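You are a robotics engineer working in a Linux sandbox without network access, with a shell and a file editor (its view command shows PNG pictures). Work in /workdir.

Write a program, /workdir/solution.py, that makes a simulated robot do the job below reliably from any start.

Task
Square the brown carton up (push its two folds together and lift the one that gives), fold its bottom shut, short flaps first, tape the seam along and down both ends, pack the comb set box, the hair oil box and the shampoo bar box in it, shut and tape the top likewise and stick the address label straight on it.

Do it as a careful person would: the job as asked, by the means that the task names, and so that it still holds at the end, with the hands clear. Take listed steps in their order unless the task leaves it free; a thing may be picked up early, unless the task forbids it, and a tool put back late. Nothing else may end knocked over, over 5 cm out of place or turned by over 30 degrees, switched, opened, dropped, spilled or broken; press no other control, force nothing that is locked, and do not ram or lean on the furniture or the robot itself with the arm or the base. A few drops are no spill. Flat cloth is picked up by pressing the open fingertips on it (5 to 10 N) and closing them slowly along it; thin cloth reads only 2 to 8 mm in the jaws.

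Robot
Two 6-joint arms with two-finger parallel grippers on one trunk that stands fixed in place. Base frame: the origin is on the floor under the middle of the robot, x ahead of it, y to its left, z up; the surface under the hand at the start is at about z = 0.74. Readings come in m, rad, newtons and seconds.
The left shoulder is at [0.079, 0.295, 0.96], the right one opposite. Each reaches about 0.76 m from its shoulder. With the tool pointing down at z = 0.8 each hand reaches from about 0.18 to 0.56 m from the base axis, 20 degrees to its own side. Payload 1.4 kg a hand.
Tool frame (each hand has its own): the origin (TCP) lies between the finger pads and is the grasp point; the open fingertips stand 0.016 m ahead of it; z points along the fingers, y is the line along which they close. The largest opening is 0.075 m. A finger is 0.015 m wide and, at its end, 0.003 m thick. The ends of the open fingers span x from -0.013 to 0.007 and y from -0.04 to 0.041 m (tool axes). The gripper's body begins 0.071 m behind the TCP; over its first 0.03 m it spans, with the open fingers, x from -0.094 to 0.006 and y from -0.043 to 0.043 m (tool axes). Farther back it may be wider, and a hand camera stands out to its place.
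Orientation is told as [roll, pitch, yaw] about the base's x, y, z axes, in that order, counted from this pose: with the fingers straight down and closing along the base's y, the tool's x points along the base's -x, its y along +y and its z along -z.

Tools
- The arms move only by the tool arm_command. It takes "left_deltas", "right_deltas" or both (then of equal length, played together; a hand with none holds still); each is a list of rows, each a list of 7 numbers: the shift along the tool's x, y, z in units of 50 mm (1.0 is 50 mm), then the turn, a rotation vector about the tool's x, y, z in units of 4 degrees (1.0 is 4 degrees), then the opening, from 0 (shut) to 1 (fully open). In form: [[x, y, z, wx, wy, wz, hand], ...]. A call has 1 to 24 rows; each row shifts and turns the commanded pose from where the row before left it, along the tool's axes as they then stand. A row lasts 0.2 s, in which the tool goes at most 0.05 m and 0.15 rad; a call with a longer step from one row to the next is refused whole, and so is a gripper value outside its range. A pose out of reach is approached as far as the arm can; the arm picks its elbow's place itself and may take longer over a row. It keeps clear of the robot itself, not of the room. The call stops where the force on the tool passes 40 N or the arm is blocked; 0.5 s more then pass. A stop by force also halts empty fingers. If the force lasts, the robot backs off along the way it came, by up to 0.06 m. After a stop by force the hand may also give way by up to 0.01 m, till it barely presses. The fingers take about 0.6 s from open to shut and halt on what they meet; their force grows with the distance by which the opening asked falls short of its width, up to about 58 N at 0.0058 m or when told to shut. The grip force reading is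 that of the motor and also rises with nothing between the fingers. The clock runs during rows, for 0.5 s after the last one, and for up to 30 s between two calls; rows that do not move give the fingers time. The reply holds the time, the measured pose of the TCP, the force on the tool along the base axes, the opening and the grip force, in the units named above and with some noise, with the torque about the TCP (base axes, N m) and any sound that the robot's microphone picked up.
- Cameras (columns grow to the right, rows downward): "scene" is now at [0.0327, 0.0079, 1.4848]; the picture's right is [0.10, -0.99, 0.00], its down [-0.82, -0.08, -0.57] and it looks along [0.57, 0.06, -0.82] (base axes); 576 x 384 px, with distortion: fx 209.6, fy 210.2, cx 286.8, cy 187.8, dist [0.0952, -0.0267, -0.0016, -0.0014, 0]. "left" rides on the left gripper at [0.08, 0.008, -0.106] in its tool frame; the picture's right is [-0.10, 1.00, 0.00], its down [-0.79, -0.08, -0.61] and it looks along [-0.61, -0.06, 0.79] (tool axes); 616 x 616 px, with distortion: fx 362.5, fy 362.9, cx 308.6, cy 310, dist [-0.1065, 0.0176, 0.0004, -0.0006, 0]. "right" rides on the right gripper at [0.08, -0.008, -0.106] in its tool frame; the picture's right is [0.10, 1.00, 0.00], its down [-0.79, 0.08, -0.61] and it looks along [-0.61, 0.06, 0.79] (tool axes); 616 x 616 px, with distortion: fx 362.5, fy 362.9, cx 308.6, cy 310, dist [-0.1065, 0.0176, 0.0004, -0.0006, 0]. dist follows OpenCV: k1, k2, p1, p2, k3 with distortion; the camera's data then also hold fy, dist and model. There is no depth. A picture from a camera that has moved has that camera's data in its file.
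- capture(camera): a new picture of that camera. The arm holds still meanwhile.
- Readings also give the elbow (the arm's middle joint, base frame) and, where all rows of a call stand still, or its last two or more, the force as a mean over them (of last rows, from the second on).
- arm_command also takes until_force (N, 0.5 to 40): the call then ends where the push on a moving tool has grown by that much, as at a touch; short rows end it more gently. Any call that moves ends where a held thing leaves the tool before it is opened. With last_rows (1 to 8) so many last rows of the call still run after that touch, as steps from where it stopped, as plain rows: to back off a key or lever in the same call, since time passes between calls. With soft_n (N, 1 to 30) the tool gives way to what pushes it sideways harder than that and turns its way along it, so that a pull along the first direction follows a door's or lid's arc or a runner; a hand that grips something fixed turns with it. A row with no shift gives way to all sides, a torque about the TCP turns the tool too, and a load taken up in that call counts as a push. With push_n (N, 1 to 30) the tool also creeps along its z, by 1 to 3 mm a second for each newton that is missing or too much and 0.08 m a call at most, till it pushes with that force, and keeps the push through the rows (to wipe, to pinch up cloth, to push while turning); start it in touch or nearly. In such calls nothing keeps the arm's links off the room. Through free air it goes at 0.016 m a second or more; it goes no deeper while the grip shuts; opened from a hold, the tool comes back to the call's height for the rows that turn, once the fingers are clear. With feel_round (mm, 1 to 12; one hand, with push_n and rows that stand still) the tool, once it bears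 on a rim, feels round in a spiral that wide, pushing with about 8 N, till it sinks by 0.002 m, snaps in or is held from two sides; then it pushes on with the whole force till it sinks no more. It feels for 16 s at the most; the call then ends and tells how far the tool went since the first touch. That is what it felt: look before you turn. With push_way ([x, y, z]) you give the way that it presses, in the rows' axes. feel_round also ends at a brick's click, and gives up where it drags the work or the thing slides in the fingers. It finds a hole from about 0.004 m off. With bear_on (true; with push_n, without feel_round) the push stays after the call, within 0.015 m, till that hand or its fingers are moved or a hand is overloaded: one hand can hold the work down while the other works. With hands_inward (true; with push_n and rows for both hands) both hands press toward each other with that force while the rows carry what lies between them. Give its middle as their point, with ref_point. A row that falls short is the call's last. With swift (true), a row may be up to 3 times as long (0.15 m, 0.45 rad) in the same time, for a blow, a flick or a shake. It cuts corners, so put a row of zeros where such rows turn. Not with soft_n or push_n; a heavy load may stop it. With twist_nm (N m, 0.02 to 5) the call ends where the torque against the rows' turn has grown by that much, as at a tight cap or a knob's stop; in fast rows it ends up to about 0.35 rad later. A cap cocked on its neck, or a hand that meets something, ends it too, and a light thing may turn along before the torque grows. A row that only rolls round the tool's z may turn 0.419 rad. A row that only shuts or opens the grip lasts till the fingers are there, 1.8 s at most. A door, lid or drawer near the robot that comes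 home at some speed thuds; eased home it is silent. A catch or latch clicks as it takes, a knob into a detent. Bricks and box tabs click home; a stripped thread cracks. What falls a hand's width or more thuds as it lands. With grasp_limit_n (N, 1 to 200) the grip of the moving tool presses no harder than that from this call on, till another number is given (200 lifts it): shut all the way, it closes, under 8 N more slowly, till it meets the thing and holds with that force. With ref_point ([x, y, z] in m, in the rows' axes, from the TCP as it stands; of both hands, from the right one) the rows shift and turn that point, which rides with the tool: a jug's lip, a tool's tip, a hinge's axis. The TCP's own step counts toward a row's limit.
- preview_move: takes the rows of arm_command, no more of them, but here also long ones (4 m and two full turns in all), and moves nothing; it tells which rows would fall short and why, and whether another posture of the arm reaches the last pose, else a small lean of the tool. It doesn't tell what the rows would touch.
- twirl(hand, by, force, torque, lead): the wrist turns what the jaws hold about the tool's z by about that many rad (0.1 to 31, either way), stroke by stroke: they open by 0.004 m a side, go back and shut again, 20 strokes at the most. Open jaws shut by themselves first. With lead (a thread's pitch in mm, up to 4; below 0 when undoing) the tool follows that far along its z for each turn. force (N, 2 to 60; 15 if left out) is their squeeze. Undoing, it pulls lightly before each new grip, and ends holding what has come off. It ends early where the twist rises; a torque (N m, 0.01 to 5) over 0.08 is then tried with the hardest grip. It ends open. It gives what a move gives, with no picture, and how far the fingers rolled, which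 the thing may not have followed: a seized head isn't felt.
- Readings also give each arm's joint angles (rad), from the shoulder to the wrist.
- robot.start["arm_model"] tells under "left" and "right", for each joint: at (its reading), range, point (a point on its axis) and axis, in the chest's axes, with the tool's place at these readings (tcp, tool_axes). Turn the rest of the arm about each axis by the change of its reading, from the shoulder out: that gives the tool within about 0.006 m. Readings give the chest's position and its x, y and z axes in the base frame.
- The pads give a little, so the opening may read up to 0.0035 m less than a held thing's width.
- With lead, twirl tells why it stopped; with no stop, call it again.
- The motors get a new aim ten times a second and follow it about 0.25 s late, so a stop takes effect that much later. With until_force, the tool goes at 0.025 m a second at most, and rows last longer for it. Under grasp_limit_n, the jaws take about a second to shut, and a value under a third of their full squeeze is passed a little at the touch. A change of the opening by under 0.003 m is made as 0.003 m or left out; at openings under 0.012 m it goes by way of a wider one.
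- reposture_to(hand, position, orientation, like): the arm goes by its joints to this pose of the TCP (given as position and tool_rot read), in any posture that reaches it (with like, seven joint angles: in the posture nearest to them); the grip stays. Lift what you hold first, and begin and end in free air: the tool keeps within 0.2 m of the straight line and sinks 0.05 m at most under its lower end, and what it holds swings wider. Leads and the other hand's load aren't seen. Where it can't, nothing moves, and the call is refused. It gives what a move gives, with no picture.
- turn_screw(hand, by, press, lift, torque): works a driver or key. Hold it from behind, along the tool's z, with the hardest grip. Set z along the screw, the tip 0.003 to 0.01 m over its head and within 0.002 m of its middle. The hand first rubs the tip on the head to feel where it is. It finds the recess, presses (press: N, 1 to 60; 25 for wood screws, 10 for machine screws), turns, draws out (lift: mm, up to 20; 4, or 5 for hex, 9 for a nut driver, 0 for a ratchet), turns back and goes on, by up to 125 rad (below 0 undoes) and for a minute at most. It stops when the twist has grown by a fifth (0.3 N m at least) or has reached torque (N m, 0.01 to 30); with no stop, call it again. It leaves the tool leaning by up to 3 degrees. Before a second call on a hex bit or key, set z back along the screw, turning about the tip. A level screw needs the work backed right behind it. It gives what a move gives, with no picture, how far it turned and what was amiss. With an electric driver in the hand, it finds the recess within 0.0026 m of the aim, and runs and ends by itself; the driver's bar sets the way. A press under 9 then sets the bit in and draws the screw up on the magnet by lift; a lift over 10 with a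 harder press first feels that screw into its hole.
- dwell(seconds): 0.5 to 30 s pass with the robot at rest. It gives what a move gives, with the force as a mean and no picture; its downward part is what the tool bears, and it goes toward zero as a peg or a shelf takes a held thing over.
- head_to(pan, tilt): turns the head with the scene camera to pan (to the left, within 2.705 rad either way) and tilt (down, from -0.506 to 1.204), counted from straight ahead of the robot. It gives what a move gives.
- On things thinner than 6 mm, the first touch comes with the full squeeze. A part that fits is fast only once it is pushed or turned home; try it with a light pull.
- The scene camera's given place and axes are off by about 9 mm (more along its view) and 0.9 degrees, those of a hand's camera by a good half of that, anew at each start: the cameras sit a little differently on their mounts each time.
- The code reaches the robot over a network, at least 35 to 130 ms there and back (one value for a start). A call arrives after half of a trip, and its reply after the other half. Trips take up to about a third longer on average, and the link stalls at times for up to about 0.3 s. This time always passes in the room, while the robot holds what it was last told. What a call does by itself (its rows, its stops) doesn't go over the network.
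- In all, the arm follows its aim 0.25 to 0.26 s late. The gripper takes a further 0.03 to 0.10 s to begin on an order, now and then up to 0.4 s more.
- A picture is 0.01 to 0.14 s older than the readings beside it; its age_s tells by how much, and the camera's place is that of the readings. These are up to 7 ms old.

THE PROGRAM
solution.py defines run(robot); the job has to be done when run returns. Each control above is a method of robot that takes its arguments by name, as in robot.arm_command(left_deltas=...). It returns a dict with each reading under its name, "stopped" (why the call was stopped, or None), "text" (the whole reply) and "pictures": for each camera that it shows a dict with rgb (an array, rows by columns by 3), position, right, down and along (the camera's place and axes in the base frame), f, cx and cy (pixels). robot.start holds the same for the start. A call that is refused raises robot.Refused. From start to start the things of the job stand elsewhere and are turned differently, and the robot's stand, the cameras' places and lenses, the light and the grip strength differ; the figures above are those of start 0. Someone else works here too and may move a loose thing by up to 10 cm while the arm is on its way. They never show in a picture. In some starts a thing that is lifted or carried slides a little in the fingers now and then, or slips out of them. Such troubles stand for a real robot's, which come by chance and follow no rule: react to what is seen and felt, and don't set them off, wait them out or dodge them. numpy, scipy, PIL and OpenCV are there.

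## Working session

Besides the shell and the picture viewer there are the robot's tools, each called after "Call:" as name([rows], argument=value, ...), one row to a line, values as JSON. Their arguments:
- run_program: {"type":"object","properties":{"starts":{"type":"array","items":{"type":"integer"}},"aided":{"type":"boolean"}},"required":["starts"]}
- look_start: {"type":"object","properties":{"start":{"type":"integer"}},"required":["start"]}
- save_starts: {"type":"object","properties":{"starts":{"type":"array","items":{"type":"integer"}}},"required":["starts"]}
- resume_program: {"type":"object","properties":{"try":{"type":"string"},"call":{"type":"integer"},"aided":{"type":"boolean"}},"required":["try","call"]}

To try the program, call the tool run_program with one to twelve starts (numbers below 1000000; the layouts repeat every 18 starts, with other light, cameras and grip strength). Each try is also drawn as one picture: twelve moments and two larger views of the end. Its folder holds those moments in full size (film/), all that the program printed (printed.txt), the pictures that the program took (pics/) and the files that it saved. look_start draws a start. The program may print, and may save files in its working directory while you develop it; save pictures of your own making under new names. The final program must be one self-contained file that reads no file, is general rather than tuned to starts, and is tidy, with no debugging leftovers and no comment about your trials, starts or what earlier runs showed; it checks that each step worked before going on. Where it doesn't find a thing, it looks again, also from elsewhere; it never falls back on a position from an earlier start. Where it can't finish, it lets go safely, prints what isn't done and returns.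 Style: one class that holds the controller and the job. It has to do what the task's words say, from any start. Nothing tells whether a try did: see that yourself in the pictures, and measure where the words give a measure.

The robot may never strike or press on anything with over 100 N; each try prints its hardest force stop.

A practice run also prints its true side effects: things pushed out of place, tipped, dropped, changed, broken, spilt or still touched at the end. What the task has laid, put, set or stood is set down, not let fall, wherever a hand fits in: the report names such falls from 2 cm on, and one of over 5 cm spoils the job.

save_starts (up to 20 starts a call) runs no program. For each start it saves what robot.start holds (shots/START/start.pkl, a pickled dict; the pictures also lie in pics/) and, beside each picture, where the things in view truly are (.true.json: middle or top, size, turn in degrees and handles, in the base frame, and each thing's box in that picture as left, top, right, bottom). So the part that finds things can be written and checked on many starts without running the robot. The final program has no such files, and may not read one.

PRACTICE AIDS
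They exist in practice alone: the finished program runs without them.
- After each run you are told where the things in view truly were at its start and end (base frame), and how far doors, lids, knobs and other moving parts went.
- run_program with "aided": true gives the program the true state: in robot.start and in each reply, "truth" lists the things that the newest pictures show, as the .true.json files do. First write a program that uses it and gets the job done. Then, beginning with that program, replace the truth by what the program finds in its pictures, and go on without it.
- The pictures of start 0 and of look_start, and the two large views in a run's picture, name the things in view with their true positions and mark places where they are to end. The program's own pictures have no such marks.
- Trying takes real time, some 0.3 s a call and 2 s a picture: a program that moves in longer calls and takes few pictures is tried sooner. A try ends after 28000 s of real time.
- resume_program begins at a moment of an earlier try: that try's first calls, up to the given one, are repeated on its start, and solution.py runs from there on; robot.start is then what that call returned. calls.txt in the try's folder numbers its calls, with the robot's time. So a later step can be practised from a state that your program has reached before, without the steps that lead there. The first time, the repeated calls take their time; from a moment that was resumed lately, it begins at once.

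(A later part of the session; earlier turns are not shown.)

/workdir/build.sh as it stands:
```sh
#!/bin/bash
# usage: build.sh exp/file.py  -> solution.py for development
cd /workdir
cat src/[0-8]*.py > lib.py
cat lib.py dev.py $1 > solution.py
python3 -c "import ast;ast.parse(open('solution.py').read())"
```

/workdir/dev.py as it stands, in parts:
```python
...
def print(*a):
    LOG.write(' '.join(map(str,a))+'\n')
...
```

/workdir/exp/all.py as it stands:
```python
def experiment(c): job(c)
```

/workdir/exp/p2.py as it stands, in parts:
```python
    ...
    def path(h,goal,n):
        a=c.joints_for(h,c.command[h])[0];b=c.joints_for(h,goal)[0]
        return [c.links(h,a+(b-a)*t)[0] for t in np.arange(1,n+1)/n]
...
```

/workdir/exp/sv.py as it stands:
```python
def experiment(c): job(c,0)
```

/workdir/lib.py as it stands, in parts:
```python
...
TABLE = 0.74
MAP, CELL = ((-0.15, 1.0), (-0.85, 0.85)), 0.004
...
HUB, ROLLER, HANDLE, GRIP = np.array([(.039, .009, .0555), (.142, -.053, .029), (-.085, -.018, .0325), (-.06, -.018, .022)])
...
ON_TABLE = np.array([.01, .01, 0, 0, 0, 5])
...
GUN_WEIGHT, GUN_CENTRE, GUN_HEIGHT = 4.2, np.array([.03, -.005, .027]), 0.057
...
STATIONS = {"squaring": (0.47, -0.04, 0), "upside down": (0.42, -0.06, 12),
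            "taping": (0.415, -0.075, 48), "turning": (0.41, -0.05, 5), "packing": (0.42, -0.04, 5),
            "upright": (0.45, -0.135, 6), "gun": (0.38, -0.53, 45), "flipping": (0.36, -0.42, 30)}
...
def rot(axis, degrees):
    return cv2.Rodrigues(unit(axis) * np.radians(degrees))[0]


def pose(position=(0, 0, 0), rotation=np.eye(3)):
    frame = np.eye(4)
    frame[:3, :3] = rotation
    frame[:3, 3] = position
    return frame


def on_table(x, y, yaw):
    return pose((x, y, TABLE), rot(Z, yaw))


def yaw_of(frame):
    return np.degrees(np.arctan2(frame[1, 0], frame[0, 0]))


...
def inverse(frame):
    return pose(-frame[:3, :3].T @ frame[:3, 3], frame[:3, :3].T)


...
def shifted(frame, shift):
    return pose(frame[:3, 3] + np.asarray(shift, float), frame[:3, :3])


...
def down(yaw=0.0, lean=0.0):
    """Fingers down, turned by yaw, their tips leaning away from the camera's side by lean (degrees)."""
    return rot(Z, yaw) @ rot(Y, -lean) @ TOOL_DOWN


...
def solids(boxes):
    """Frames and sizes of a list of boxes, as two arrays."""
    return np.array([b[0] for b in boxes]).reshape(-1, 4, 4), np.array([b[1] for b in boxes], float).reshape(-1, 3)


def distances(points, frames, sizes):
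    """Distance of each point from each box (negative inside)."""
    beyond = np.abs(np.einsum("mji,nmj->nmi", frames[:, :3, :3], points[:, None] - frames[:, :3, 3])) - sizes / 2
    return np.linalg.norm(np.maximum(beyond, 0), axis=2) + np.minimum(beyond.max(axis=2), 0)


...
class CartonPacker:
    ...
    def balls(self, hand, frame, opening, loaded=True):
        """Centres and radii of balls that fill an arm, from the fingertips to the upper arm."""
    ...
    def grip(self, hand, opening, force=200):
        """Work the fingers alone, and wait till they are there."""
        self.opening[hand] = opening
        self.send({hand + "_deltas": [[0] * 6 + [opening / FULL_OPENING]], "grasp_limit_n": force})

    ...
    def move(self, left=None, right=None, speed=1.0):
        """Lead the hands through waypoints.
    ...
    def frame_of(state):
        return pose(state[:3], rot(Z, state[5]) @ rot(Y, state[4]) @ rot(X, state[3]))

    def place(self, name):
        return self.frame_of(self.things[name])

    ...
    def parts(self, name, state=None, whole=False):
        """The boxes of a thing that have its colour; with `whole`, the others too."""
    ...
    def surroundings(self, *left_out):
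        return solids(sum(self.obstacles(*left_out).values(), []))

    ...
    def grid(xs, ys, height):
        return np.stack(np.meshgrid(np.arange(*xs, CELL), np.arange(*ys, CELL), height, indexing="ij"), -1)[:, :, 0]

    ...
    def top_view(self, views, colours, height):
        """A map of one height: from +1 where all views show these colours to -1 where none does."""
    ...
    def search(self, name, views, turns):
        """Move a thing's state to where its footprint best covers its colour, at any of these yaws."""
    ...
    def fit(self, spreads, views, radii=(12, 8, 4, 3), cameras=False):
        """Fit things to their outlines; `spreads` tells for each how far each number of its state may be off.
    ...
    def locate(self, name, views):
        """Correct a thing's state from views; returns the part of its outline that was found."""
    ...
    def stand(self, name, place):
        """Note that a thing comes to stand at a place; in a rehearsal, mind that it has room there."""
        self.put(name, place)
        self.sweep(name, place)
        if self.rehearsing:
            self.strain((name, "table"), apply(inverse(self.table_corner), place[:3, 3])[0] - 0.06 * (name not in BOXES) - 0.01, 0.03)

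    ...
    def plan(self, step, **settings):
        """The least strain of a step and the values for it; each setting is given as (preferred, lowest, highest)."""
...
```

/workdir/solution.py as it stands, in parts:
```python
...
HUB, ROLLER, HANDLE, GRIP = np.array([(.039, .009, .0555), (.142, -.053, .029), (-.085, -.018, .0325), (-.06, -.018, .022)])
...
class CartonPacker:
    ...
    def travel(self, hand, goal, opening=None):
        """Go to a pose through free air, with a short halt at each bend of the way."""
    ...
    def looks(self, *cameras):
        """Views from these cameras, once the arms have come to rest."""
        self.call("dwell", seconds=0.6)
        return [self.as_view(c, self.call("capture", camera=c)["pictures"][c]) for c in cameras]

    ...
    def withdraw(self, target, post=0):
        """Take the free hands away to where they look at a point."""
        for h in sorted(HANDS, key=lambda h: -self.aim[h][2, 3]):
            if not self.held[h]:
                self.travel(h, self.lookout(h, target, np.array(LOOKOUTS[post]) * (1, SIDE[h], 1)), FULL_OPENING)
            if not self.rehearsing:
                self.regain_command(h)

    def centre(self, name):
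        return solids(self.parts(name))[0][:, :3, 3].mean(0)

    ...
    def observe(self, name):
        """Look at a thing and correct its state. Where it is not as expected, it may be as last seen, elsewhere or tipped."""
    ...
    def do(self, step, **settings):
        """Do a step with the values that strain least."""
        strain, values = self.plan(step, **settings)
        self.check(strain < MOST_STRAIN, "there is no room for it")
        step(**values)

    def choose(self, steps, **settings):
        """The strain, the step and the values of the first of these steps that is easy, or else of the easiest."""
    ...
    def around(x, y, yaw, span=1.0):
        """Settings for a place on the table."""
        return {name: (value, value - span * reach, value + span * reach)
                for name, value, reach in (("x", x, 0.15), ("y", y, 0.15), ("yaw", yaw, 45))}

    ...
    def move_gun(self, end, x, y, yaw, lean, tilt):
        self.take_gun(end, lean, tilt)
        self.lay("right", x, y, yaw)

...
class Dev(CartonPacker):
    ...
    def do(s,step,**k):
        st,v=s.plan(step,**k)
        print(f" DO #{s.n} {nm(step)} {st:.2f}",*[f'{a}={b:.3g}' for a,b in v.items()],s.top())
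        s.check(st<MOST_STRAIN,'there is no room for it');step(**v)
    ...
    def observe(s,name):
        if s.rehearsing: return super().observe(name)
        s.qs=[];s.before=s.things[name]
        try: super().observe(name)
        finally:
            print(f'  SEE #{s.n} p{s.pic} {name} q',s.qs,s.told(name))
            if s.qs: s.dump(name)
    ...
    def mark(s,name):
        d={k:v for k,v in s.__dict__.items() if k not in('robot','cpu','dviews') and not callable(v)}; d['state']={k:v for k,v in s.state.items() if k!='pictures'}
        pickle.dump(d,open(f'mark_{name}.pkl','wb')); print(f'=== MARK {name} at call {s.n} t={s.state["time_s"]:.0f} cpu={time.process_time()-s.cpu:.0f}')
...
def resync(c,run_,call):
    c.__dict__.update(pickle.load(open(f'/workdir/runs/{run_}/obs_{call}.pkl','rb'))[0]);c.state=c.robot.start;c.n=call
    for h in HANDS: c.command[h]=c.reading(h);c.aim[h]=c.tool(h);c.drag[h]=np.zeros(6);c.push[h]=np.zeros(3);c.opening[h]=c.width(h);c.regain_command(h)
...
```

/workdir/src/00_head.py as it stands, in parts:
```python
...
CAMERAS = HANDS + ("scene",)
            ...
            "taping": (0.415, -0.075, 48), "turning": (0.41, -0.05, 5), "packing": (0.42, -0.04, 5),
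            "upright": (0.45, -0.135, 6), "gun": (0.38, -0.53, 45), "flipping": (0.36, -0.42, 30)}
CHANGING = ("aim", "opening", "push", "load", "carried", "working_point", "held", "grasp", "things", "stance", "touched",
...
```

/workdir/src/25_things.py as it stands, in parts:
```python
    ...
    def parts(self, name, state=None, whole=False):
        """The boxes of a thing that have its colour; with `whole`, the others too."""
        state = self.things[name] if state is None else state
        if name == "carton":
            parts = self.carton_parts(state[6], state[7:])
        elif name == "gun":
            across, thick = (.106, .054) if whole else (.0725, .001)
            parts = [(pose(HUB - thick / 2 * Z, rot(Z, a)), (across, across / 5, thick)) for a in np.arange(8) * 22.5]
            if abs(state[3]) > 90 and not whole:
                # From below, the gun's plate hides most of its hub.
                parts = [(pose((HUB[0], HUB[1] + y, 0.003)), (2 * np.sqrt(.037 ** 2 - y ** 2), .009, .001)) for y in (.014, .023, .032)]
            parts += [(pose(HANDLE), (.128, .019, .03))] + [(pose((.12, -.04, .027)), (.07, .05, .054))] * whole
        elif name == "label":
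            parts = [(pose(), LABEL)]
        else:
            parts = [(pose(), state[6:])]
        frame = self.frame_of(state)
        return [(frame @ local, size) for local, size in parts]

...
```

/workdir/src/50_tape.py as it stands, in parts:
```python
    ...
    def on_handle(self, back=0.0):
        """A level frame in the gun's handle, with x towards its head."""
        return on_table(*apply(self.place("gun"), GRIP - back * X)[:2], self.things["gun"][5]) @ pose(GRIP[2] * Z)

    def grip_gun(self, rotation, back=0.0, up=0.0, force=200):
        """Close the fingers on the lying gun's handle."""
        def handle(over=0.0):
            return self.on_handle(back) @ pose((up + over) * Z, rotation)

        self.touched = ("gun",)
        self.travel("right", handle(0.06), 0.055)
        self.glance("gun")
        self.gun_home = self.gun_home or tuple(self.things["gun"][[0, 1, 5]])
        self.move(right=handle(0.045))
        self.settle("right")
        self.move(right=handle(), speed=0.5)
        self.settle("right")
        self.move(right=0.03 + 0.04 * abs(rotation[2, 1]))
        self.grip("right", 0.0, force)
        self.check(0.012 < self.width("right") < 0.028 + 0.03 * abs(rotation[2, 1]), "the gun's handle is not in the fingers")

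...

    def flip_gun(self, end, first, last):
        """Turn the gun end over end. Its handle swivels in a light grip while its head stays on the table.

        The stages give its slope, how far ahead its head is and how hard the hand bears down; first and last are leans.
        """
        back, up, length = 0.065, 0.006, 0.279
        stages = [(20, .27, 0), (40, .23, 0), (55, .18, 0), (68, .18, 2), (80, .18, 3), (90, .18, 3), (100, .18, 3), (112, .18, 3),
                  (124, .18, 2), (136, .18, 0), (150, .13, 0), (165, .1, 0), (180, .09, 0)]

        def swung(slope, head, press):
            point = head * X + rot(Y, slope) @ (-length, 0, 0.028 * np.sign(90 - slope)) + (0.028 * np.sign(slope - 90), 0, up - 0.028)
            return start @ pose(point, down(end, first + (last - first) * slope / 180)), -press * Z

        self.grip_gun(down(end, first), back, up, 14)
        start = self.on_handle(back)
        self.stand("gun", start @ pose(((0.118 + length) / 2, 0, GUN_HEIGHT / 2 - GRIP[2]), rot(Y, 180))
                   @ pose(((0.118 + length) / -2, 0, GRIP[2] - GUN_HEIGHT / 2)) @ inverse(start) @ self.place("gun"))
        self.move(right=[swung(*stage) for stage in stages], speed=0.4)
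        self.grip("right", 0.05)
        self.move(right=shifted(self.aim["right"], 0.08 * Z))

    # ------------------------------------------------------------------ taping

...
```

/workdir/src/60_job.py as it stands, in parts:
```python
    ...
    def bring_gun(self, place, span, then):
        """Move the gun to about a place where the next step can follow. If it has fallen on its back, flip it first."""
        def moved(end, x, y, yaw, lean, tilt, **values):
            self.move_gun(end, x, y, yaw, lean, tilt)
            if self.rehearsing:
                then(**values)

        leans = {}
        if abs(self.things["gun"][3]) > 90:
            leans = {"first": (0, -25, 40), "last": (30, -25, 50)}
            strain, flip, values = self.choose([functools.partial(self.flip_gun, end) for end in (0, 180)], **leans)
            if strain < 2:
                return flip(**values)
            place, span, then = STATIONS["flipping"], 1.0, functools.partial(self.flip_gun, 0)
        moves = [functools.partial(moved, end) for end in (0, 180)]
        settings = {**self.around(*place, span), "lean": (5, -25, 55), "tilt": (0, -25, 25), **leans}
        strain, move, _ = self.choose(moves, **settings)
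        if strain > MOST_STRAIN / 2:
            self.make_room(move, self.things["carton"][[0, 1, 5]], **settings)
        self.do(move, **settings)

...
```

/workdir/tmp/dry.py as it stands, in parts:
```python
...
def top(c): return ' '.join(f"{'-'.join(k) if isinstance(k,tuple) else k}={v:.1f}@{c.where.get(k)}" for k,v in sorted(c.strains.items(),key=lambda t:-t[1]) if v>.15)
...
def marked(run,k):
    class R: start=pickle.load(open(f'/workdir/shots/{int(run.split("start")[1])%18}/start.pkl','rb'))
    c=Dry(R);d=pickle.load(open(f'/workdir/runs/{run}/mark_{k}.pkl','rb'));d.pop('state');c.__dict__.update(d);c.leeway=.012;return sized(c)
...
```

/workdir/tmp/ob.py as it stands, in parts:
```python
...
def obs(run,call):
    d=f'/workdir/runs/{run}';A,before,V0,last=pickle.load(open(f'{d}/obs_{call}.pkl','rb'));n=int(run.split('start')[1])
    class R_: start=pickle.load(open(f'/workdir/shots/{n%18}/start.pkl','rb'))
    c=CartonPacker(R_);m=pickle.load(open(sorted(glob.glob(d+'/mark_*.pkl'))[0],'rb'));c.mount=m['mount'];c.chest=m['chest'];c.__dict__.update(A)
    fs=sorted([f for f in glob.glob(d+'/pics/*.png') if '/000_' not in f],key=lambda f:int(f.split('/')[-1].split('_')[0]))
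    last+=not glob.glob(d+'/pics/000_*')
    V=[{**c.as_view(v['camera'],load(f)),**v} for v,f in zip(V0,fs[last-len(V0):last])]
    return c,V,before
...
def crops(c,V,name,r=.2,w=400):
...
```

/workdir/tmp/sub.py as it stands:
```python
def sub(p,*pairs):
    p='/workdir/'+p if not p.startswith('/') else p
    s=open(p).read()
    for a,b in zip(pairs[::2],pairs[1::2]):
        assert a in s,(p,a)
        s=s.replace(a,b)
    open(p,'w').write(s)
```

View /workdir/tmp/m.png

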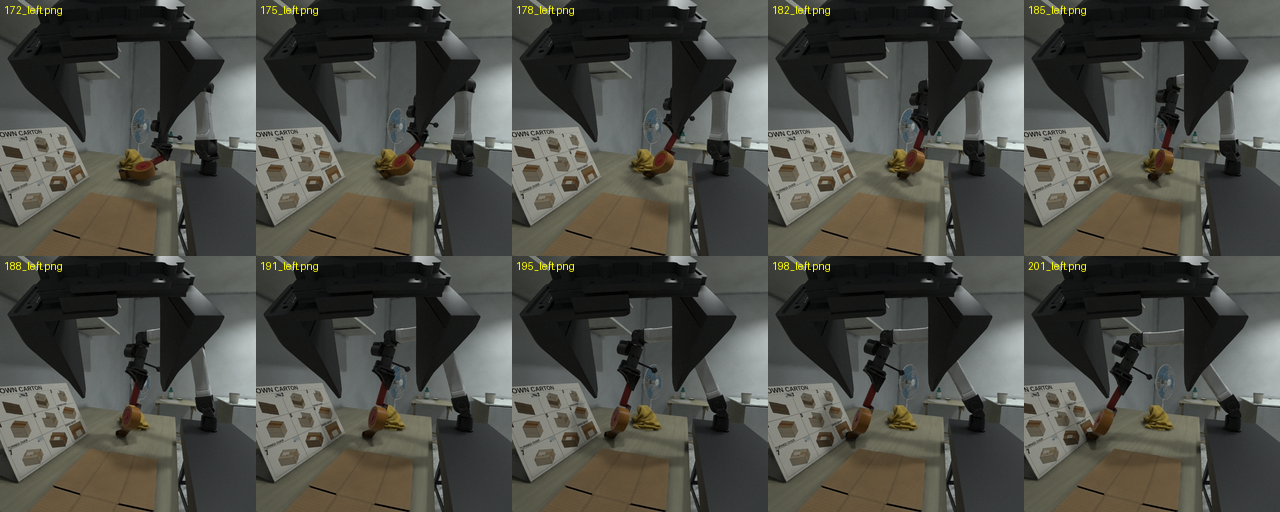

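```bash
cd /workdir && python3 - <<'E'
import re
s=open('src/50_tape.py').read()
a=s.index('    def flip_gun(');b=s.index('    # ------------------------------------------------------------------ taping')
s=s[:a]+'''    def flip_gun(self, first):
        """Turn the gun end over end: raise it by its handle, swing it past the upright and lower it.

        While its head rests on the table, the handle swivels in a light grip. The hand's lean begins at `first`.
        """
        back, up, length, light = 0.065, 0.006, 0.279, 14

        def swung(slope, head, lean):
            side = 0.028 * np.sign(90 - slope)
            return start @ pose((head - side, 0, up - 0.028) + rot(Y, slope) @ (-length, 0, side), down(180, first + lean))

        self.grip_gun(down(180, first), back, up, light)
        start = self.on_handle(back)
        self.stand("gun", start @ pose((length - 0.03, 0, GUN_HEIGHT - 2 * GRIP[2]), rot(Y, 180)) @ inverse(start) @ self.place("gun"))
        self.move(right=[swung(slope, head, 0) for slope, head in ((20, 0.27), (40, 0.23), (55, 0.18), (70, 0.17), (90, 0.12))], speed=0.4)
        self.grip("right", 0.0)
        self.move(right=[shifted(swung(90, 0.12, lean), 0.035 * Z) for lean in (0, 50)] + [swung(125, -0.03, 50)], speed=0.5)
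        self.grip("right", 0.0, light)
        self.move(right=[swung(slope, -0.03, lean) for slope, lean in ((140, 48), (155, 42), (170, 34), (180, 30))], speed=0.4)
        self.grip("right", 0.05)
        self.move(right=shifted(self.aim["right"], 0.08 * Z))

'''+s[b:]
open('src/50_tape.py','w').write(s)
E
./build.sh exp/all.py; cat > tmp/dg2.py <<'E'
import sys;sys.path.insert(0,'/workdir/tmp')
from dry import *
for run in ('078_start44','078_start36','078_start33'):
    c=marked(run,4);c.stand('carton',on_table(*STATIONS['taping']));print(run,c.table_corner[:2,3],yaw_of(c.table_corner).round(),[(k,v[0][:2,3],np.round(v[1],2)) for k,v in c.fixtures.items() if 'cloth' in k])
    for yaw in range(60,300,30):
        def st(x,y,yaw,**v): c.stand('gun',c.frame_of([x,y,TABLE+GUN_HEIGHT,180,0,yaw]));c.flip_gun(**v)
        s,v=c.plan(st,x=(.42,.2,.6),y=(-.42,-.65,-.2),yaw=(yaw,yaw-15,yaw+15),first=(0,-25,25));print('  ',round(s,2),np.array(list(v.values())),top(c))
E
python3 tmp/dg2.py | cut -c1-200
```

```text
078_start44 [0.168 0.528] 0.0 [('cloth 4', array([ 0.46 , -0.668]), array([0.22, 0.37, 0.07]))]
   2.0 [ 0.259 -0.485 70.318  1.53 ] right-reach=1.9@flip_gun+16
   29.54 [  0.442  -0.301 103.577  10.886] right-carton=24.3@flip_gun+20 right-reach=4.2@flip_gun+16 gun-carton=1.0@flip_gun+13
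   7.18 [  0.408  -0.249 134.983  25.   ] right-carton=2.5@flip_gun+18 gun-carton=2.5@st+0 right-body=2.0@flip_gun+20
   0 [  0.477  -0.342 148.962  23.709] 
   0.01 [  0.417  -0.404 191.755  17.544] 
   0.0 [  0.391  -0.371 209.897  15.861] 
   20.06 [  0.343  -0.2   244.977  21.967] right-carton=18.8@flip_gun+14 gun-carton=1.2@flip_gun+13
   11.62 [  0.243  -0.2   276.373  -4.862] right-carton=6.9@grip_gun+13 right-reach=3.2@flip_gun+16 gun-carton=0.8@flip_gun+13 gun-table=0.7@flip_gun+13
078_start36 [0.264 0.428] 0.0 [('cloth 4', array([ 0.555, -0.725]), array([0.18, 0.31, 0.07]))]
   1.01 [ 0.347 -0.566 75.    22.797] right-reach=0.7@flip_gun+16 gun-table=0.3@flip_gun+13
   0.0 [ 0.367 -0.517 93.562 20.823] 
   0.02 [  0.388  -0.414 122.541  14.821] 
   0 [  0.466  -0.373 148.632  25.   ] 
   0 [  0.378  -0.478 180.434  17.707] 
   0.0 [  0.404  -0.412 208.266  21.136] 
   0.0 [  0.424  -0.347 225.891  25.   ] 
   21.56 [  0.366  -0.217 255.     19.304] right-carton=18.8@flip_gun+14 right-reach=1.9@flip_gun+18 gun-carton=0.9@flip_gun+13
078_start33 [0.168 0.48 ] 0.0 [('cloth 4', array([ 0.455, -0.694]), array([0.21, 0.33, 0.07]))]
   2.37 [ 0.262 -0.517 60.45   1.018] right-reach=2.3@flip_gun+16
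   0.24 [ 0.254 -0.499 87.028 11.899] gun-table=0.2@flip_gun+13
   0.4 [  0.399  -0.358 129.292  13.675] right-carton=0.2@flip_gun+18
   0.01 [  0.454  -0.355 144.674  17.771] 
   0.0 [  0.412  -0.447 184.385  18.66 ] 
   0.01 [  0.375  -0.401 207.732  16.17 ] 
   0.0 [  0.42   -0.331 228.757  22.62 ] 
   24.68 [  0.337  -0.226 255.      4.898] right-carton=21.6@grip_gun+9 right-reach=1.9@flip_gun+16 gun-carton=1.2@flip_gun+13
```

```bash
cd /workdir && python3 - <<'E'
import sys;sys.path.insert(0,'tmp')
from sub import sub
sub('src/00_head.py','"flipping": (0.36, -0.42, 30)','"flipping": (0.41, -0.42, 185)')
sub('src/60_job.py','''            leans = {"first": (0, -25, 40), "last": (30, -25, 50)}
            strain, flip, values = self.choose([functools.partial(self.flip_gun, end) for end in (0, 180)], **leans)
            if strain < 2:
                return flip(**values)
            place, span, then = STATIONS["flipping"], 1.0, functools.partial(self.flip_gun, 0)
''','''            leans = {"first": (15, -10, 30)}
            if self.plan(self.flip_gun, **leans)[0] < 2:
                return self.do(self.flip_gun, **leans)
            place, span, then = STATIONS["flipping"], 1.0, self.flip_gun
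''')
E
cat > exp/r.py <<'E'
RESUME='078_start44 1'
def experiment(c):
    resync(c,'084_start44',133)
    leans={"first": (15, -10, 30)}
    def moved(end,x,y,yaw,lean,tilt,**v):
        c.move_gun(end,x,y,yaw,lean,tilt)
        if c.rehearsing: c.flip_gun(**v)
    S=dict(**c.around(*STATIONS['flipping'],1), lean=(5,-25,55), tilt=(0,-25,25),**leans)
    c.do(c.choose([functools.partial(moved,e) for e in (0,180)],**S)[1],**S)
    c.observe('gun')
    c.do(c.flip_gun,**leans)
    c.mark('flipped')
    for post in range(3):
        c.withdraw(c.centre('gun'),post);c.looks(*CAMERAS)
    c.observe('gun')
E
./build.sh exp/r.py && python3 -c "import ast;ast.parse(open('/workdir/solution.py').read())" && echo ok
```

```text
ok
```

Call:
resume_program(try="084_start44", call=133, aided=true)

```text
start 44: the program ran to its end; ended at 171 s after 11 calls; force stops 1, the hardest at 45 N; side effects: post gun is still touched; picture: runs/086_start44/film.png
truly, at the start (base frame, m): brown carton middle [0.366, 0.101, 0.742], turned -86.0 degrees; comb set box middle [0.261, 0.355, 0.753], turned 88.0 degrees; brown carton inside top [0.322, 0.098, 0.828], turned -86.0 degrees; hair oil box middle [0.337, 0.308, 0.76], turned -93.0 degrees; shampoo bar box middle [0.424, 0.287, 0.756], turned -92.0 degrees; address label middle [0.506, 0.295, 0.815], turned -88.0 degrees; brown carton back bottom flap middle [0.285, -0.075, 0.752], turned to 0.0 degrees (shut 90.0, open 0.0); brown carton front bottom flap middle [0.273, 0.094, 0.742], turned to 0.0 degrees (shut 90.0, open 0.0); brown carton left bottom flap middle [0.274, 0.13, 0.749], turned to 0.0 degrees (shut 90.0, open 0.0); brown carton back wall middle [0.378, -0.068, 0.752], turned to 178.0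 degrees (shut 90.0, open 0.0); brown carton left wall middle [0.364, 0.136, 0.749], turned to 2.0 degrees (shut 90.0, open 0.0); brown carton back top flap middle [0.472, -0.061, 0.752], turned to 0.0 degrees (shut 90.0, open 0.0); brown carton front top flap middle [0.46, 0.108, 0.742], turned to 0.0 degrees (shut 90.0, open 0.0); brown carton left top flap middle [0.453, 0.143, 0.749], turned to 0.0 degrees (shut 90.0, open 0.0); label feeder middle [0.532, 0.296, 0.777], turned -88.0 degrees; red tape gun middle [0.388, -0.332, 0.769], turned -16.0 degrees
truly, at the end (base frame, m): comb set box middle [0.261, 0.355, 0.753], turned 88.0 degrees; brown carton inside top [0.322, 0.098, 0.828], turned -86.0 degrees; hair oil box middle [0.337, 0.308, 0.76], turned -93.0 degrees; shampoo bar box middle [0.424, 0.287, 0.756], turned -92.0 degrees; address label middle [0.506, 0.295, 0.815], turned -88.0 degrees; red tape gun middle [0.329, -0.42, 0.769], turned 40.0 degrees; yellow t-shirt middle [0.453, -0.585, 0.775], its own corners (two of the hem, then the upper outer ends) [[0.373, -0.579, 0.742], [0.452, -0.559, 0.741], [0.47, -0.683, 0.741], [0.393, -0.512, 0.743]], the middle of its top edge [0.546, -0.637, 0.742], 18% lying open; brown carton left bottom flap middle [0.274, 0.13, 0.749], turned to 0.0 degrees (shut 90.0, open 0.0); brown carton left wall middle [0.364, 0.136, 0.749], turned to 2.0 degrees (shut 90.0, open 0.0); brown carton front bottom flap middle [0.273, 0.094, 0.742], turned to 0.0 degrees (shut 90.0, open 0.0); brown carton left top flap middle [0.453, 0.143, 0.749], turned to 0.0 degrees (shut 90.0, open 0.0); brown carton front top flap middle [0.46, 0.108, 0.742], turned to 0.0 degrees (shut 90.0, open 0.0); label feeder middle [0.532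, 0.296, 0.777], turned -88.0 degrees; brown carton back bottom flap middle [0.285, -0.075, 0.752], turned to 0.0 degrees (shut 90.0, open 0.0); brown carton back wall middle [0.378, -0.068, 0.752], turned to 178.0 degrees (shut 90.0, open 0.0)
truly, parts that move: brown carton back bottom flap turns from 90 (shut) to 0 (open) degrees: 0 at the start, 0 to 0 on the way, 0 at the end; brown carton front bottom flap turns from 90 (shut) to 0 (open) degrees: 0 at the start, 0 to 0 on the way, 0 at the end; brown carton left bottom flap turns from 90 (shut) to 0 (open) degrees: 0 at the start, 0 to 0 on the way, 0 at the end; brown carton back wall turns from 90 (shut) to 0 (open) degrees: 178 at the start, 178 to 178 on the way, 178 at the end; brown carton left wall turns from 90 (shut) to 0 (open) degrees: 2 at the start, 2 to 2 on the way, 2 at the end; brown carton back top flap turns from 90 (shut) to 0 (open) degrees: 0 at the start, 0 to 0 on the way, 0 at the end; brown carton front top flap turns from 90 (shut) to 0 (open) degrees: 0 at the start, 0 to 0 on the way, 0 at the end; brown carton left top flap turns from 90 (shut) to 0 (open) degrees: 0 at the start, 0 to 0 on the way, 0 at the end
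```

```bash
cd /workdir && cut -c1-220 runs/086_start44/log.txt
```

```text
 DO #133 moved(0,) 0.87 x=0.314 y=-0.42 yaw=214 lean=-25 tilt=-23 first=8.6 right-reach=0.7@flip_gun+18
       .#134 grip_gun+6 r miss [ 1. -0.  5.] F [ 0. -3. -2.] w 55
    glance #138 p3 gun q [0.75] [ 0.321 -0.426] 39.5  off [-8. -6.] -0.5 tilt 0
       .#139 grip_gun+9 r miss [0. 1. 5.] F [ 0. -4. -3.] w 55
   #144 STOP grip_gun+11 stopped in row 3 (right hand): the force on the tool passed its limit at 45 N (the readings are from after the stop); the commanded pose is now the me [] {'left': 0.0, 'right': 0.049}
FAILED the arms were stopped (stopped in row 3 (right hand): the force on the tool passed its limit at 45 N (the readings are from after the stop))
```

```bash
cd /workdir && python3 - <<'E'
import sys;sys.path.insert(0,'/workdir/tmp')
from dry import *
c=marked('078_start44',1)
for flip in (0,1):
  if flip: c.things['gun'][2:4]=TABLE+GUN_HEIGHT,180
  P=c.parts('gun',whole=True);head=solids(P[:8]+P[9:])
  for end in (0,180):
    for tilt in (-25,0,25):
        out=[]
        for lean in (-25,-15,-5,5,15,30,55):
            f=c.on_handle()@pose(.00015*abs(tilt)*Z,rot(X,tilt)@down(end,lean));C,R=c.balls('right',f,.055);d=(distances(C,*head).min(1)-R);out.append(f'{d.min()*1e3:4.0f}({d.argmin():2d})')
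        print(flip,end,tilt,*out)
E
grep -h "DO.*move" runs/078_start*/log.txt | cut -c1-150 | head -12
```

```text
0 0 -25  -25( 7)  -22( 7)  -16( 4)  -10( 4)   -1( 4)   15( 4)   31( 0)
0 0 0  -25( 7)  -19( 4)  -11( 4)   -2( 4)    7( 4)   21( 2)   31( 0)
0 0 25  -14( 4)   -4( 4)    6( 4)   11( 2)   15( 2)   23( 2)   31( 0)
0 180 -25   38( 8)   40( 8)   42( 8)   37(13)   28(13)    4(21)  -22(21)
0 180 0   38( 8)   40( 8)   42( 8)   37(11)   28(13)    6(21)  -22(21)
0 180 25   38( 8)   40( 8)   42( 8)   40(11)   34(11)    5(21)  -22(21)
1 0 -25  -14(12)   -4(12)    6(12)   11(10)   15(10)   23(10)   31( 8)
1 0 0  -25(15)  -19(12)  -11(12)   -2(12)    7(12)   21(10)   31( 8)
1 0 25  -25(15)  -22(15)  -16(12)  -10(12)   -1(12)   15(12)   31( 8)
1 180 -25   38( 0)   40( 0)   42( 0)   40( 3)   34( 3)    5(21)  -22(21)
1 180 0   38( 0)   40( 0)   42( 0)   37( 3)   28( 5)    6(21)  -22(21)
1 180 25   38( 0)   40( 0)   42( 0)   37( 5)   28( 5)    4(21)  -22(21)
 DO #1015 move_gun 0.00 x=0.46 y=-0.371 yaw=9.85 lean=14.5 
 DO #873 move_gun 0.00 x=0.448 y=-0.464 yaw=9.51 lean=5 
 DO #900 move_gun 0.39 x=0.381 y=-0.349 yaw=-2.09 lean=18.5 right-cloth 4=0.4@take_gun+11
 DO #935 move_gun 0.00 x=0.444 y=-0.447 yaw=-10.4 lean=5 
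 DO #894 move_gun 0.00 x=0.476 y=-0.408 yaw=1.56 lean=5 
 DO #886 move_gun 0.04 x=0.436 y=-0.353 yaw=2.28 lean=5 
 DO #897 move_gun 0.00 x=0.457 y=-0.389 yaw=5.41 lean=5 
 DO #914 move_gun 0.00 x=0.486 y=-0.447 yaw=9.48 lean=5 
 DO #969 move_gun 0.00 x=0.442 y=-0.433 yaw=7.76 lean=5 
 DO #906 move_gun 0.00 x=0.502 y=-0.371 yaw=11.2 lean=5 
 DO #937 move_gun 0.00 x=0.502 y=-0.371 yaw=11.2 lean=5 
 DO #933 move_gun 0.68 x=0.391 y=-0.334 yaw=-16.4 lean=32.6 right-cloth 4=0.7@take_gun+11
```

```bash
cd /workdir && python3 - <<'E'
import sys;sys.path.insert(0,'tmp')
from sub import sub
sub('src/25_things.py','''            parts += [(pose(HANDLE), (.128, .019, .03))] + [(pose((.12, -.04, .027)), (.07, .05, .054))] * whole
''','''            parts += [(pose((.12, -.04, .027)), (.07, .05, .054))] * whole + [(pose(HANDLE), (.128, .019, .03))]
''')
sub('src/50_tape.py','''        self.touched = ("gun",)
        self.travel("right", handle(0.06), 0.055)
''','''        self.touched = ("gun",)
        if self.rehearsing:
            (centres, radii), head = self.balls("right", handle(), 0.055), solids(self.parts("gun", whole=True)[:-1])
            self.strain(("right", "gun"), np.min(distances(centres, *head) - radii[:, None]), 0.005)
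        self.travel("right", handle(0.06), 0.055)
''')
sub('src/60_job.py','"lean": (5, -25, 55)','"lean": (13, -25, 55)')
E
sed -i 's/lean=(5,-25,55)/lean=(13,-25,55)/' exp/r.py; ./build.sh exp/r.py && python3 -c "import ast;ast.parse(open('/workdir/solution.py').read())" && echo ok;  (timeout 560 python3 -u tmp/dg.py 0 10 2>&1 | cut -c1-200 | tail -70)
```

```text
ok
078_start41 [   0.434   -0.486    0.797  180.       0.    -174.05 ]
   flipdry 0.64 {'first': 25.0} gun-cloth 4=0.6@flip_gun+13 0s
   flip () {'first': 25} [   0.434   -0.486 -174.05 ]
   moved(0,) 0.00 {'x': 0.38, 'y': -0.482, 'yaw': 45.0, 'lean': 13.0, 'tilt': 0.0}  0s
   1s
078_start44 [  0.558  -0.43    0.797 180.      0.    159.161]
   moved(180,) 0.09 {'x': 0.41, 'y': -0.397, 'yaw': 195.0, 'lean': 23.0, 'tilt': 6.0, 'first': 16.0}  4s
   flipdry 0.04 {'first': 15.0}  0s
   flip () {'first': 15} [   0.41    -0.397 -164.723]
   moved(0,) 0.00 {'x': 0.314, 'y': -0.455, 'yaw': 39.0, 'lean': 16.0, 'tilt': 0.627}  2s
   16s
078_start36 [  0.383  -0.28    0.74    0.      0.    153.776]
   moved(180,) 0.00 {'x': 0.38, 'y': -0.53, 'yaw': 45.0, 'lean': 13.0, 'tilt': 0.0}  0s
   1s
078_start36 [  0.646  -0.325   0.74    0.      0.    -26.918]
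   moved(0,) 0.00 {'x': 0.38, 'y': -0.53, 'yaw': 45.0, 'lean': 13.0, 'tilt': 0.0}  0s
   0s
078_start33 [  0.639  -0.46    0.797 180.      0.     82.445]
   moved(180,) 0.00 {'x': 0.411, 'y': -0.438, 'yaw': 187.0, 'lean': 22.0, 'tilt': -15.0, 'first': 17.0}  3s
   flipdry 0.00 {'first': 21.0}  0s
   flip () {'first': 21} [   0.411   -0.438 -172.539]
   moved(0,) 0.00 {'x': 0.301, 'y': -0.513, 'yaw': 47.0, 'lean': 13.0, 'tilt': 2.0}  1s
   16s
078_start41 [  0.65   -0.495   0.797 180.      0.    130.91 ]
Traceback (most recent call last):
  File "/workdir/tmp/dg.py", line 21, in <module>
    try: c.ready_gun()
         ~~~~~~~~~~~^^
  File "/workdir/lib.py", line 1955, in ready_gun
    self.until(ready, "lay the gun ready", lambda: self.bring_gun(STATIONS["gun"], 1.0, take), "gun")
    ~~~~~~~~~~^^^^^^^^^^^^^^^^^^^^^^^^^^^^^^^^^^^^^^^^^^^^^^^^^^^^^^^^^^^^^^^^^^^^^^^^^^^^^^^^^^^^^^^
  File "/workdir/lib.py", line 1921, in until
    step()
    ~~~~^^
  File "/workdir/lib.py", line 1955, in <lambda>
    self.until(ready, "lay the gun ready", lambda: self.bring_gun(STATIONS["gun"], 1.0, take), "gun")
                                                   ~~~~~~~~~~~~~~^^^^^^^^^^^^^^^^^^^^^^^^^^^^
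  File "/workdir/lib.py", line 1944, in bring_gun
    self.make_room(move, self.things["carton"][[0, 1, 5]], **settings)
    ~~~~~~~~~~~~~~^^^^^^^^^^^^^^^^^^^^^^^^^^^^^^^^^^^^^^^^^^^^^^^^^^^^
  File "/workdir/lib.py", line 1292, in make_room
    least, place = self.station(step, start, **settings) if strain > 1 else (strain, None)
                   ~~~~~~~~~~~~^^^^^^^^^^^^^^^^^^^^^^^^^
  File "/workdir/tmp/dry.py", line 45, in station
    t=time.time();r=super().station(step,start,**k)
                    ~~~~~~~~~~~~~~~^^^^^^^^^^^^^^^^
  File "/workdir/lib.py", line 1284, in station
    strain, values = self.plan(there, **self.around(*start), **settings)
                     ~~~~~~~~~^^^^^^^^^^^^^^^^^^^^^^^^^^^^^^^^^^^^^^^^^^
TypeError: lib.CartonPacker.plan() got multiple values for keyword argument 'x'
```

Call:
resume_program(try="084_start44", call=133, aided=true)

```text
start 44: the program ran to its end; ended at 257 s after 74 calls; force stops 0; side effects: none; picture: runs/087_start44/film.png
truly, at the start (base frame, m): brown carton middle [0.366, 0.101, 0.742], turned -86.0 degrees; comb set box middle [0.261, 0.355, 0.753], turned 88.0 degrees; brown carton inside top [0.322, 0.098, 0.828], turned -86.0 degrees; hair oil box middle [0.337, 0.308, 0.76], turned -93.0 degrees; shampoo bar box middle [0.424, 0.287, 0.756], turned -92.0 degrees; address label middle [0.506, 0.295, 0.815], turned -88.0 degrees; brown carton back bottom flap middle [0.285, -0.075, 0.752], turned to 0.0 degrees (shut 90.0, open 0.0); brown carton front bottom flap middle [0.273, 0.094, 0.742], turned to 0.0 degrees (shut 90.0, open 0.0); brown carton left bottom flap middle [0.274, 0.13, 0.749], turned to 0.0 degrees (shut 90.0, open 0.0); brown carton back wall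 middle [0.378, -0.068, 0.752], turned to 178.0 degrees (shut 90.0, open 0.0); brown carton left wall middle [0.364, 0.136, 0.749], turned to 2.0 degrees (shut 90.0, open 0.0); brown carton back top flap middle [0.472, -0.061, 0.752], turned to 0.0 degrees (shut 90.0, open 0.0); brown carton front top flap middle [0.46, 0.108, 0.742], turned to 0.0 degrees (shut 90.0, open 0.0); brown carton left top flap middle [0.453, 0.143, 0.749], turned to 0.0 degrees (shut 90.0, open 0.0); label feeder middle [0.532, 0.296, 0.777], turned -88.0 degrees; red tape gun middle [0.388, -0.332, 0.769], turned -16.0 degrees
truly, at the end (base frame, m): comb set box middle [0.261, 0.355, 0.753], turned 88.0 degrees; brown carton inside top [0.322, 0.098, 0.828], turned -86.0 degrees; hair oil box middle [0.337, 0.308, 0.76], turned -93.0 degrees; shampoo bar box middle [0.424, 0.287, 0.756], turned -92.0 degrees; address label middle [0.506, 0.295, 0.815], turned -88.0 degrees; brown carton left bottom flap middle [0.274, 0.13, 0.749], turned to 0.0 degrees (shut 90.0, open 0.0); red tape gun middle [0.403, -0.38, 0.767], turned 24.0 degrees; brown carton left wall middle [0.364, 0.136, 0.749], turned to 2.0 degrees (shut 90.0, open 0.0); brown carton front bottom flap middle [0.273, 0.094, 0.742], turned to 0.0 degrees (shut 90.0, open 0.0); brown carton right bottom flap middle [0.291, -0.11, 0.745], turned to -0.0 degrees (shut 90.0, open 0.0); brown carton left top flap middle [0.453, 0.143, 0.749], turned to 0.0 degrees (shut 90.0, open 0.0); brown carton back bottom flap middle [0.285, -0.075, 0.752], turned to 0.0 degrees (shut 90.0, open 0.0); brown carton front top flap middle [0.46, 0.108, 0.742], turned to 0.0 degrees (shut 90.0, open 0.0); brown carton right wall middle [0.381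, -0.104, 0.745], turned to 2.0 degrees (shut 90.0, open 0.0); label feeder middle [0.532, 0.296, 0.777], turned -88.0 degrees; brown carton back wall middle [0.378, -0.068, 0.752], turned to 178.0 degrees (shut 90.0, open 0.0)
truly, parts that move: brown carton back bottom flap turns from 90 (shut) to 0 (open) degrees: 0 at the start, 0 to 0 on the way, 0 at the end; brown carton front bottom flap turns from 90 (shut) to 0 (open) degrees: 0 at the start, 0 to 0 on the way, 0 at the end; brown carton left bottom flap turns from 90 (shut) to 0 (open) degrees: 0 at the start, 0 to 0 on the way, 0 at the end; brown carton back wall turns from 90 (shut) to 0 (open) degrees: 178 at the start, 178 to 178 on the way, 178 at the end; brown carton left wall turns from 90 (shut) to 0 (open) degrees: 2 at the start, 2 to 2 on the way, 2 at the end; brown carton back top flap turns from 90 (shut) to 0 (open) degrees: 0 at the start, 0 to 0 on the way, 0 at the end; brown carton front top flap turns from 90 (shut) to 0 (open) degrees: 0 at the start, 0 to 0 on the way, 0 at the end; brown carton left top flap turns from 90 (shut) to 0 (open) degrees: 0 at the start, 0 to 0 on the way, 0 at the end
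```

```bash
cd /workdir && cut -c1-220 runs/087_start44/log.txt
```

```text
 DO #133 moved(180,) 0.01 x=0.419 y=-0.398 yaw=202 lean=0.806 tilt=-3.25 first=15.4 
       .#134 grip_gun+9 r miss [2. 2. 4.] F [ 1. -1. -5.] w 55
    glance #138 p3 gun q [0.89] [ 0.323 -0.427] 39.0  off [-6. -7.] -1.0 tilt 0
       .#139 grip_gun+12 r miss [2. 2. 5.] F [ 1. -1. -5.] w 55
       .#141 grip_gun+14 r miss [ 1. -1.  3.] F [ 1. -0. -6.] w 55
       .#143 grip_gun+16 r miss [-1.  1.  1.] F [ 1. -0. -5.] w 32
       .#145 take_gun+5 r miss [ 4. -3.  5.] F [-1. -0.  0.] w 22
       .#146 lay+6 r miss [ 2. -2.  3.] F [-1.  0. -1.] w 22
       .#147 lay+7 r miss [ 0. -3.  2.] F [-1.  0. -1.] w 22
       .#149 lay+9 r miss [ 1. -1.  8.] F [-2. -0. -3.] w 22
       .#150 lay+12 r miss [-1.  2.  4.] F [ 1. -0. -4.] w 22
       .#152 lay+14 r miss [2. 2. 4.] F [0. 0. 1.] w 50
  SEE #158 p6 gun q [0.94] [ 0.416 -0.395] -155.4  off [-2. -5.] 1.6 tilt 0
 DO #158 flip_gun 0.00 first=15 
       .#159 grip_gun+9 r miss [3. 1. 5.] F [ 0.  0. -2.] w 55
    glance #163 p9 gun q [0.86] [ 0.415 -0.393] -156.3  off [-3. -3.] 0.7 tilt 0
       .#164 grip_gun+12 r miss [0. 2. 4.] F [ 0.  0. -4.] w 55
       .#169 grip_gun+14 r miss [ 2. -2.  5.] F [ 1.  0. -4.] w 55
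       .#174 grip_gun+16 r miss [-2.  0. -1.] F [ 1.  0. -2.] w 30
       .#177 flip_gun+14 r miss [ 2.  3. -3.] F [-0. -1.  2.] w 22
       .#179 flip_gun+16 r miss [ 2.  6. 13.] F [ 5. -1. -5.] w 22
       .#181 flip_gun+18 r miss [3. 6. 4.] F [ 3. -0. -7.] w 22
       .#183 flip_gun+20 r miss [3. 0. 4.] F [-2. -1.  2.] w 50
=== MARK flipped at call 183 t=234 cpu=16
  SEE #207 p21 gun q [0.65, 0.18, 0.63, 0.65, 0.16, 0.03, 0.29] [ 0.397 -0.385] 22.5  off [-6. -6.] -1.5 tilt 175 z 0.767 mine [  0.797 180.      0.   ] []
```

```bash
cd /workdir && python3 - <<'E'
import sys;sys.path.insert(0,'/workdir/tmp')
from ob import *
c,V,b=obs('087_start44',207)
print(len(V),c.things['gun'])
crops(c,V,'gun',r=.17)
E
```

```text
3 [  0.3971  -0.3849   0.797  180.       0.      22.4549]
```

View /workdir/tmp/m.png

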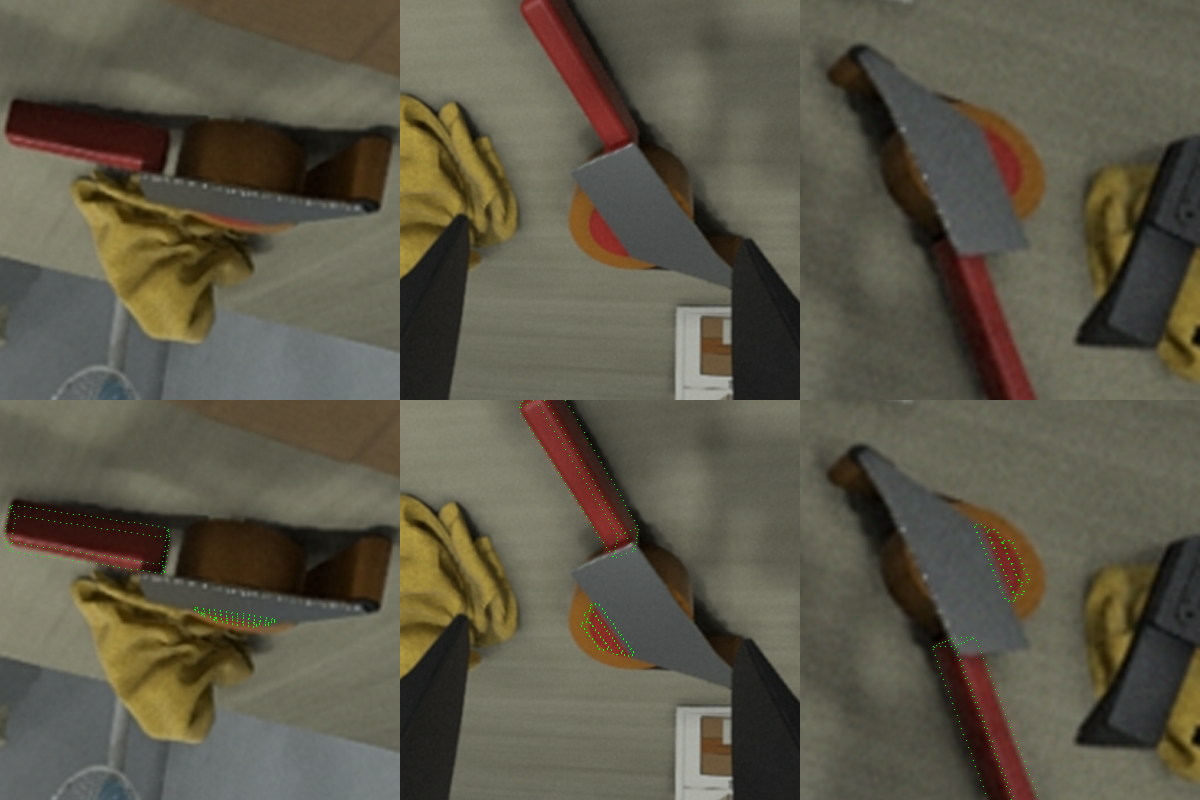

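```bash
cd /workdir && python3 - <<'E'
import sys;sys.path.insert(0,'/workdir/tmp')
from ob import *
np.set_printoptions(precision=3,suppress=True)
c,V,b=obs('087_start44',207)
print(c.fit({'gun':np.array([.01,.01,.01,6,6,5])},V,(8,6,4,3)),c.things['gun'],c.centre('gun'))
print(c.fit({'gun':ON_TABLE},V,(6,4,3)))
c,V,b=obs('084_start44',166)
print(c.fixtures['leaflet'][0][:3,3],yaw_of(c.fixtures['leaflet'][0]))
for W in (V[:3],V):
  c.things['gun']=np.r_[.32,-.42,TABLE,0,0,39];c.search('gun',W,39+np.arange(-32,33,4));print(c.things['gun'],c.locate('gun',W),c.things['gun'])
  c.things['gun']=np.r_[.61,-.188,TABLE,0,0,38];print('true',c.locate('gun',W),c.things['gun'])
ims=[]
for h in (.054,):
    e=c.top_view(V,c.colours['gun'],TABLE+h);ims.append(((e+1)*127).astype(np.uint8)[::-1,::-1])
    t=distances(c.grid(*MAP,TABLE+h).reshape(-1,3),*c.surroundings('gun','table')).min(1).reshape(e.shape)<.004
    ims.append((np.where(t,90,(e+1)*127)).astype(np.uint8)[::-1,::-1])
cv2.imwrite('tmp/m.png',np.hstack(ims))
E
```

```text
{'gun': (np.float64(0.6560283687943262), np.int64(185))} [  0.396  -0.387   0.798 180.146  -2.749  22.631] [ 0.411 -0.402  0.788]
{'gun': (np.float64(0.648936170212766), np.int64(183))}
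[ 0.7   -0.127  0.863] 1.9999999999999996
[ 0.398  0.234  0.74   0.     0.    71.   ] 0.3893805309734513 [ 0.382  0.238  0.74   0.     0.    46.76 ]
true 0.7844036697247706 [ 0.607 -0.186  0.74   0.     0.    39.143]
[ 0.398  0.234  0.74   0.     0.    71.   ] 0.4304932735426009 [ 0.383  0.238  0.74   0.     0.    49.345]
true 0.8835164835164835 [ 0.607 -0.188  0.74   0.     0.    38.073]
```

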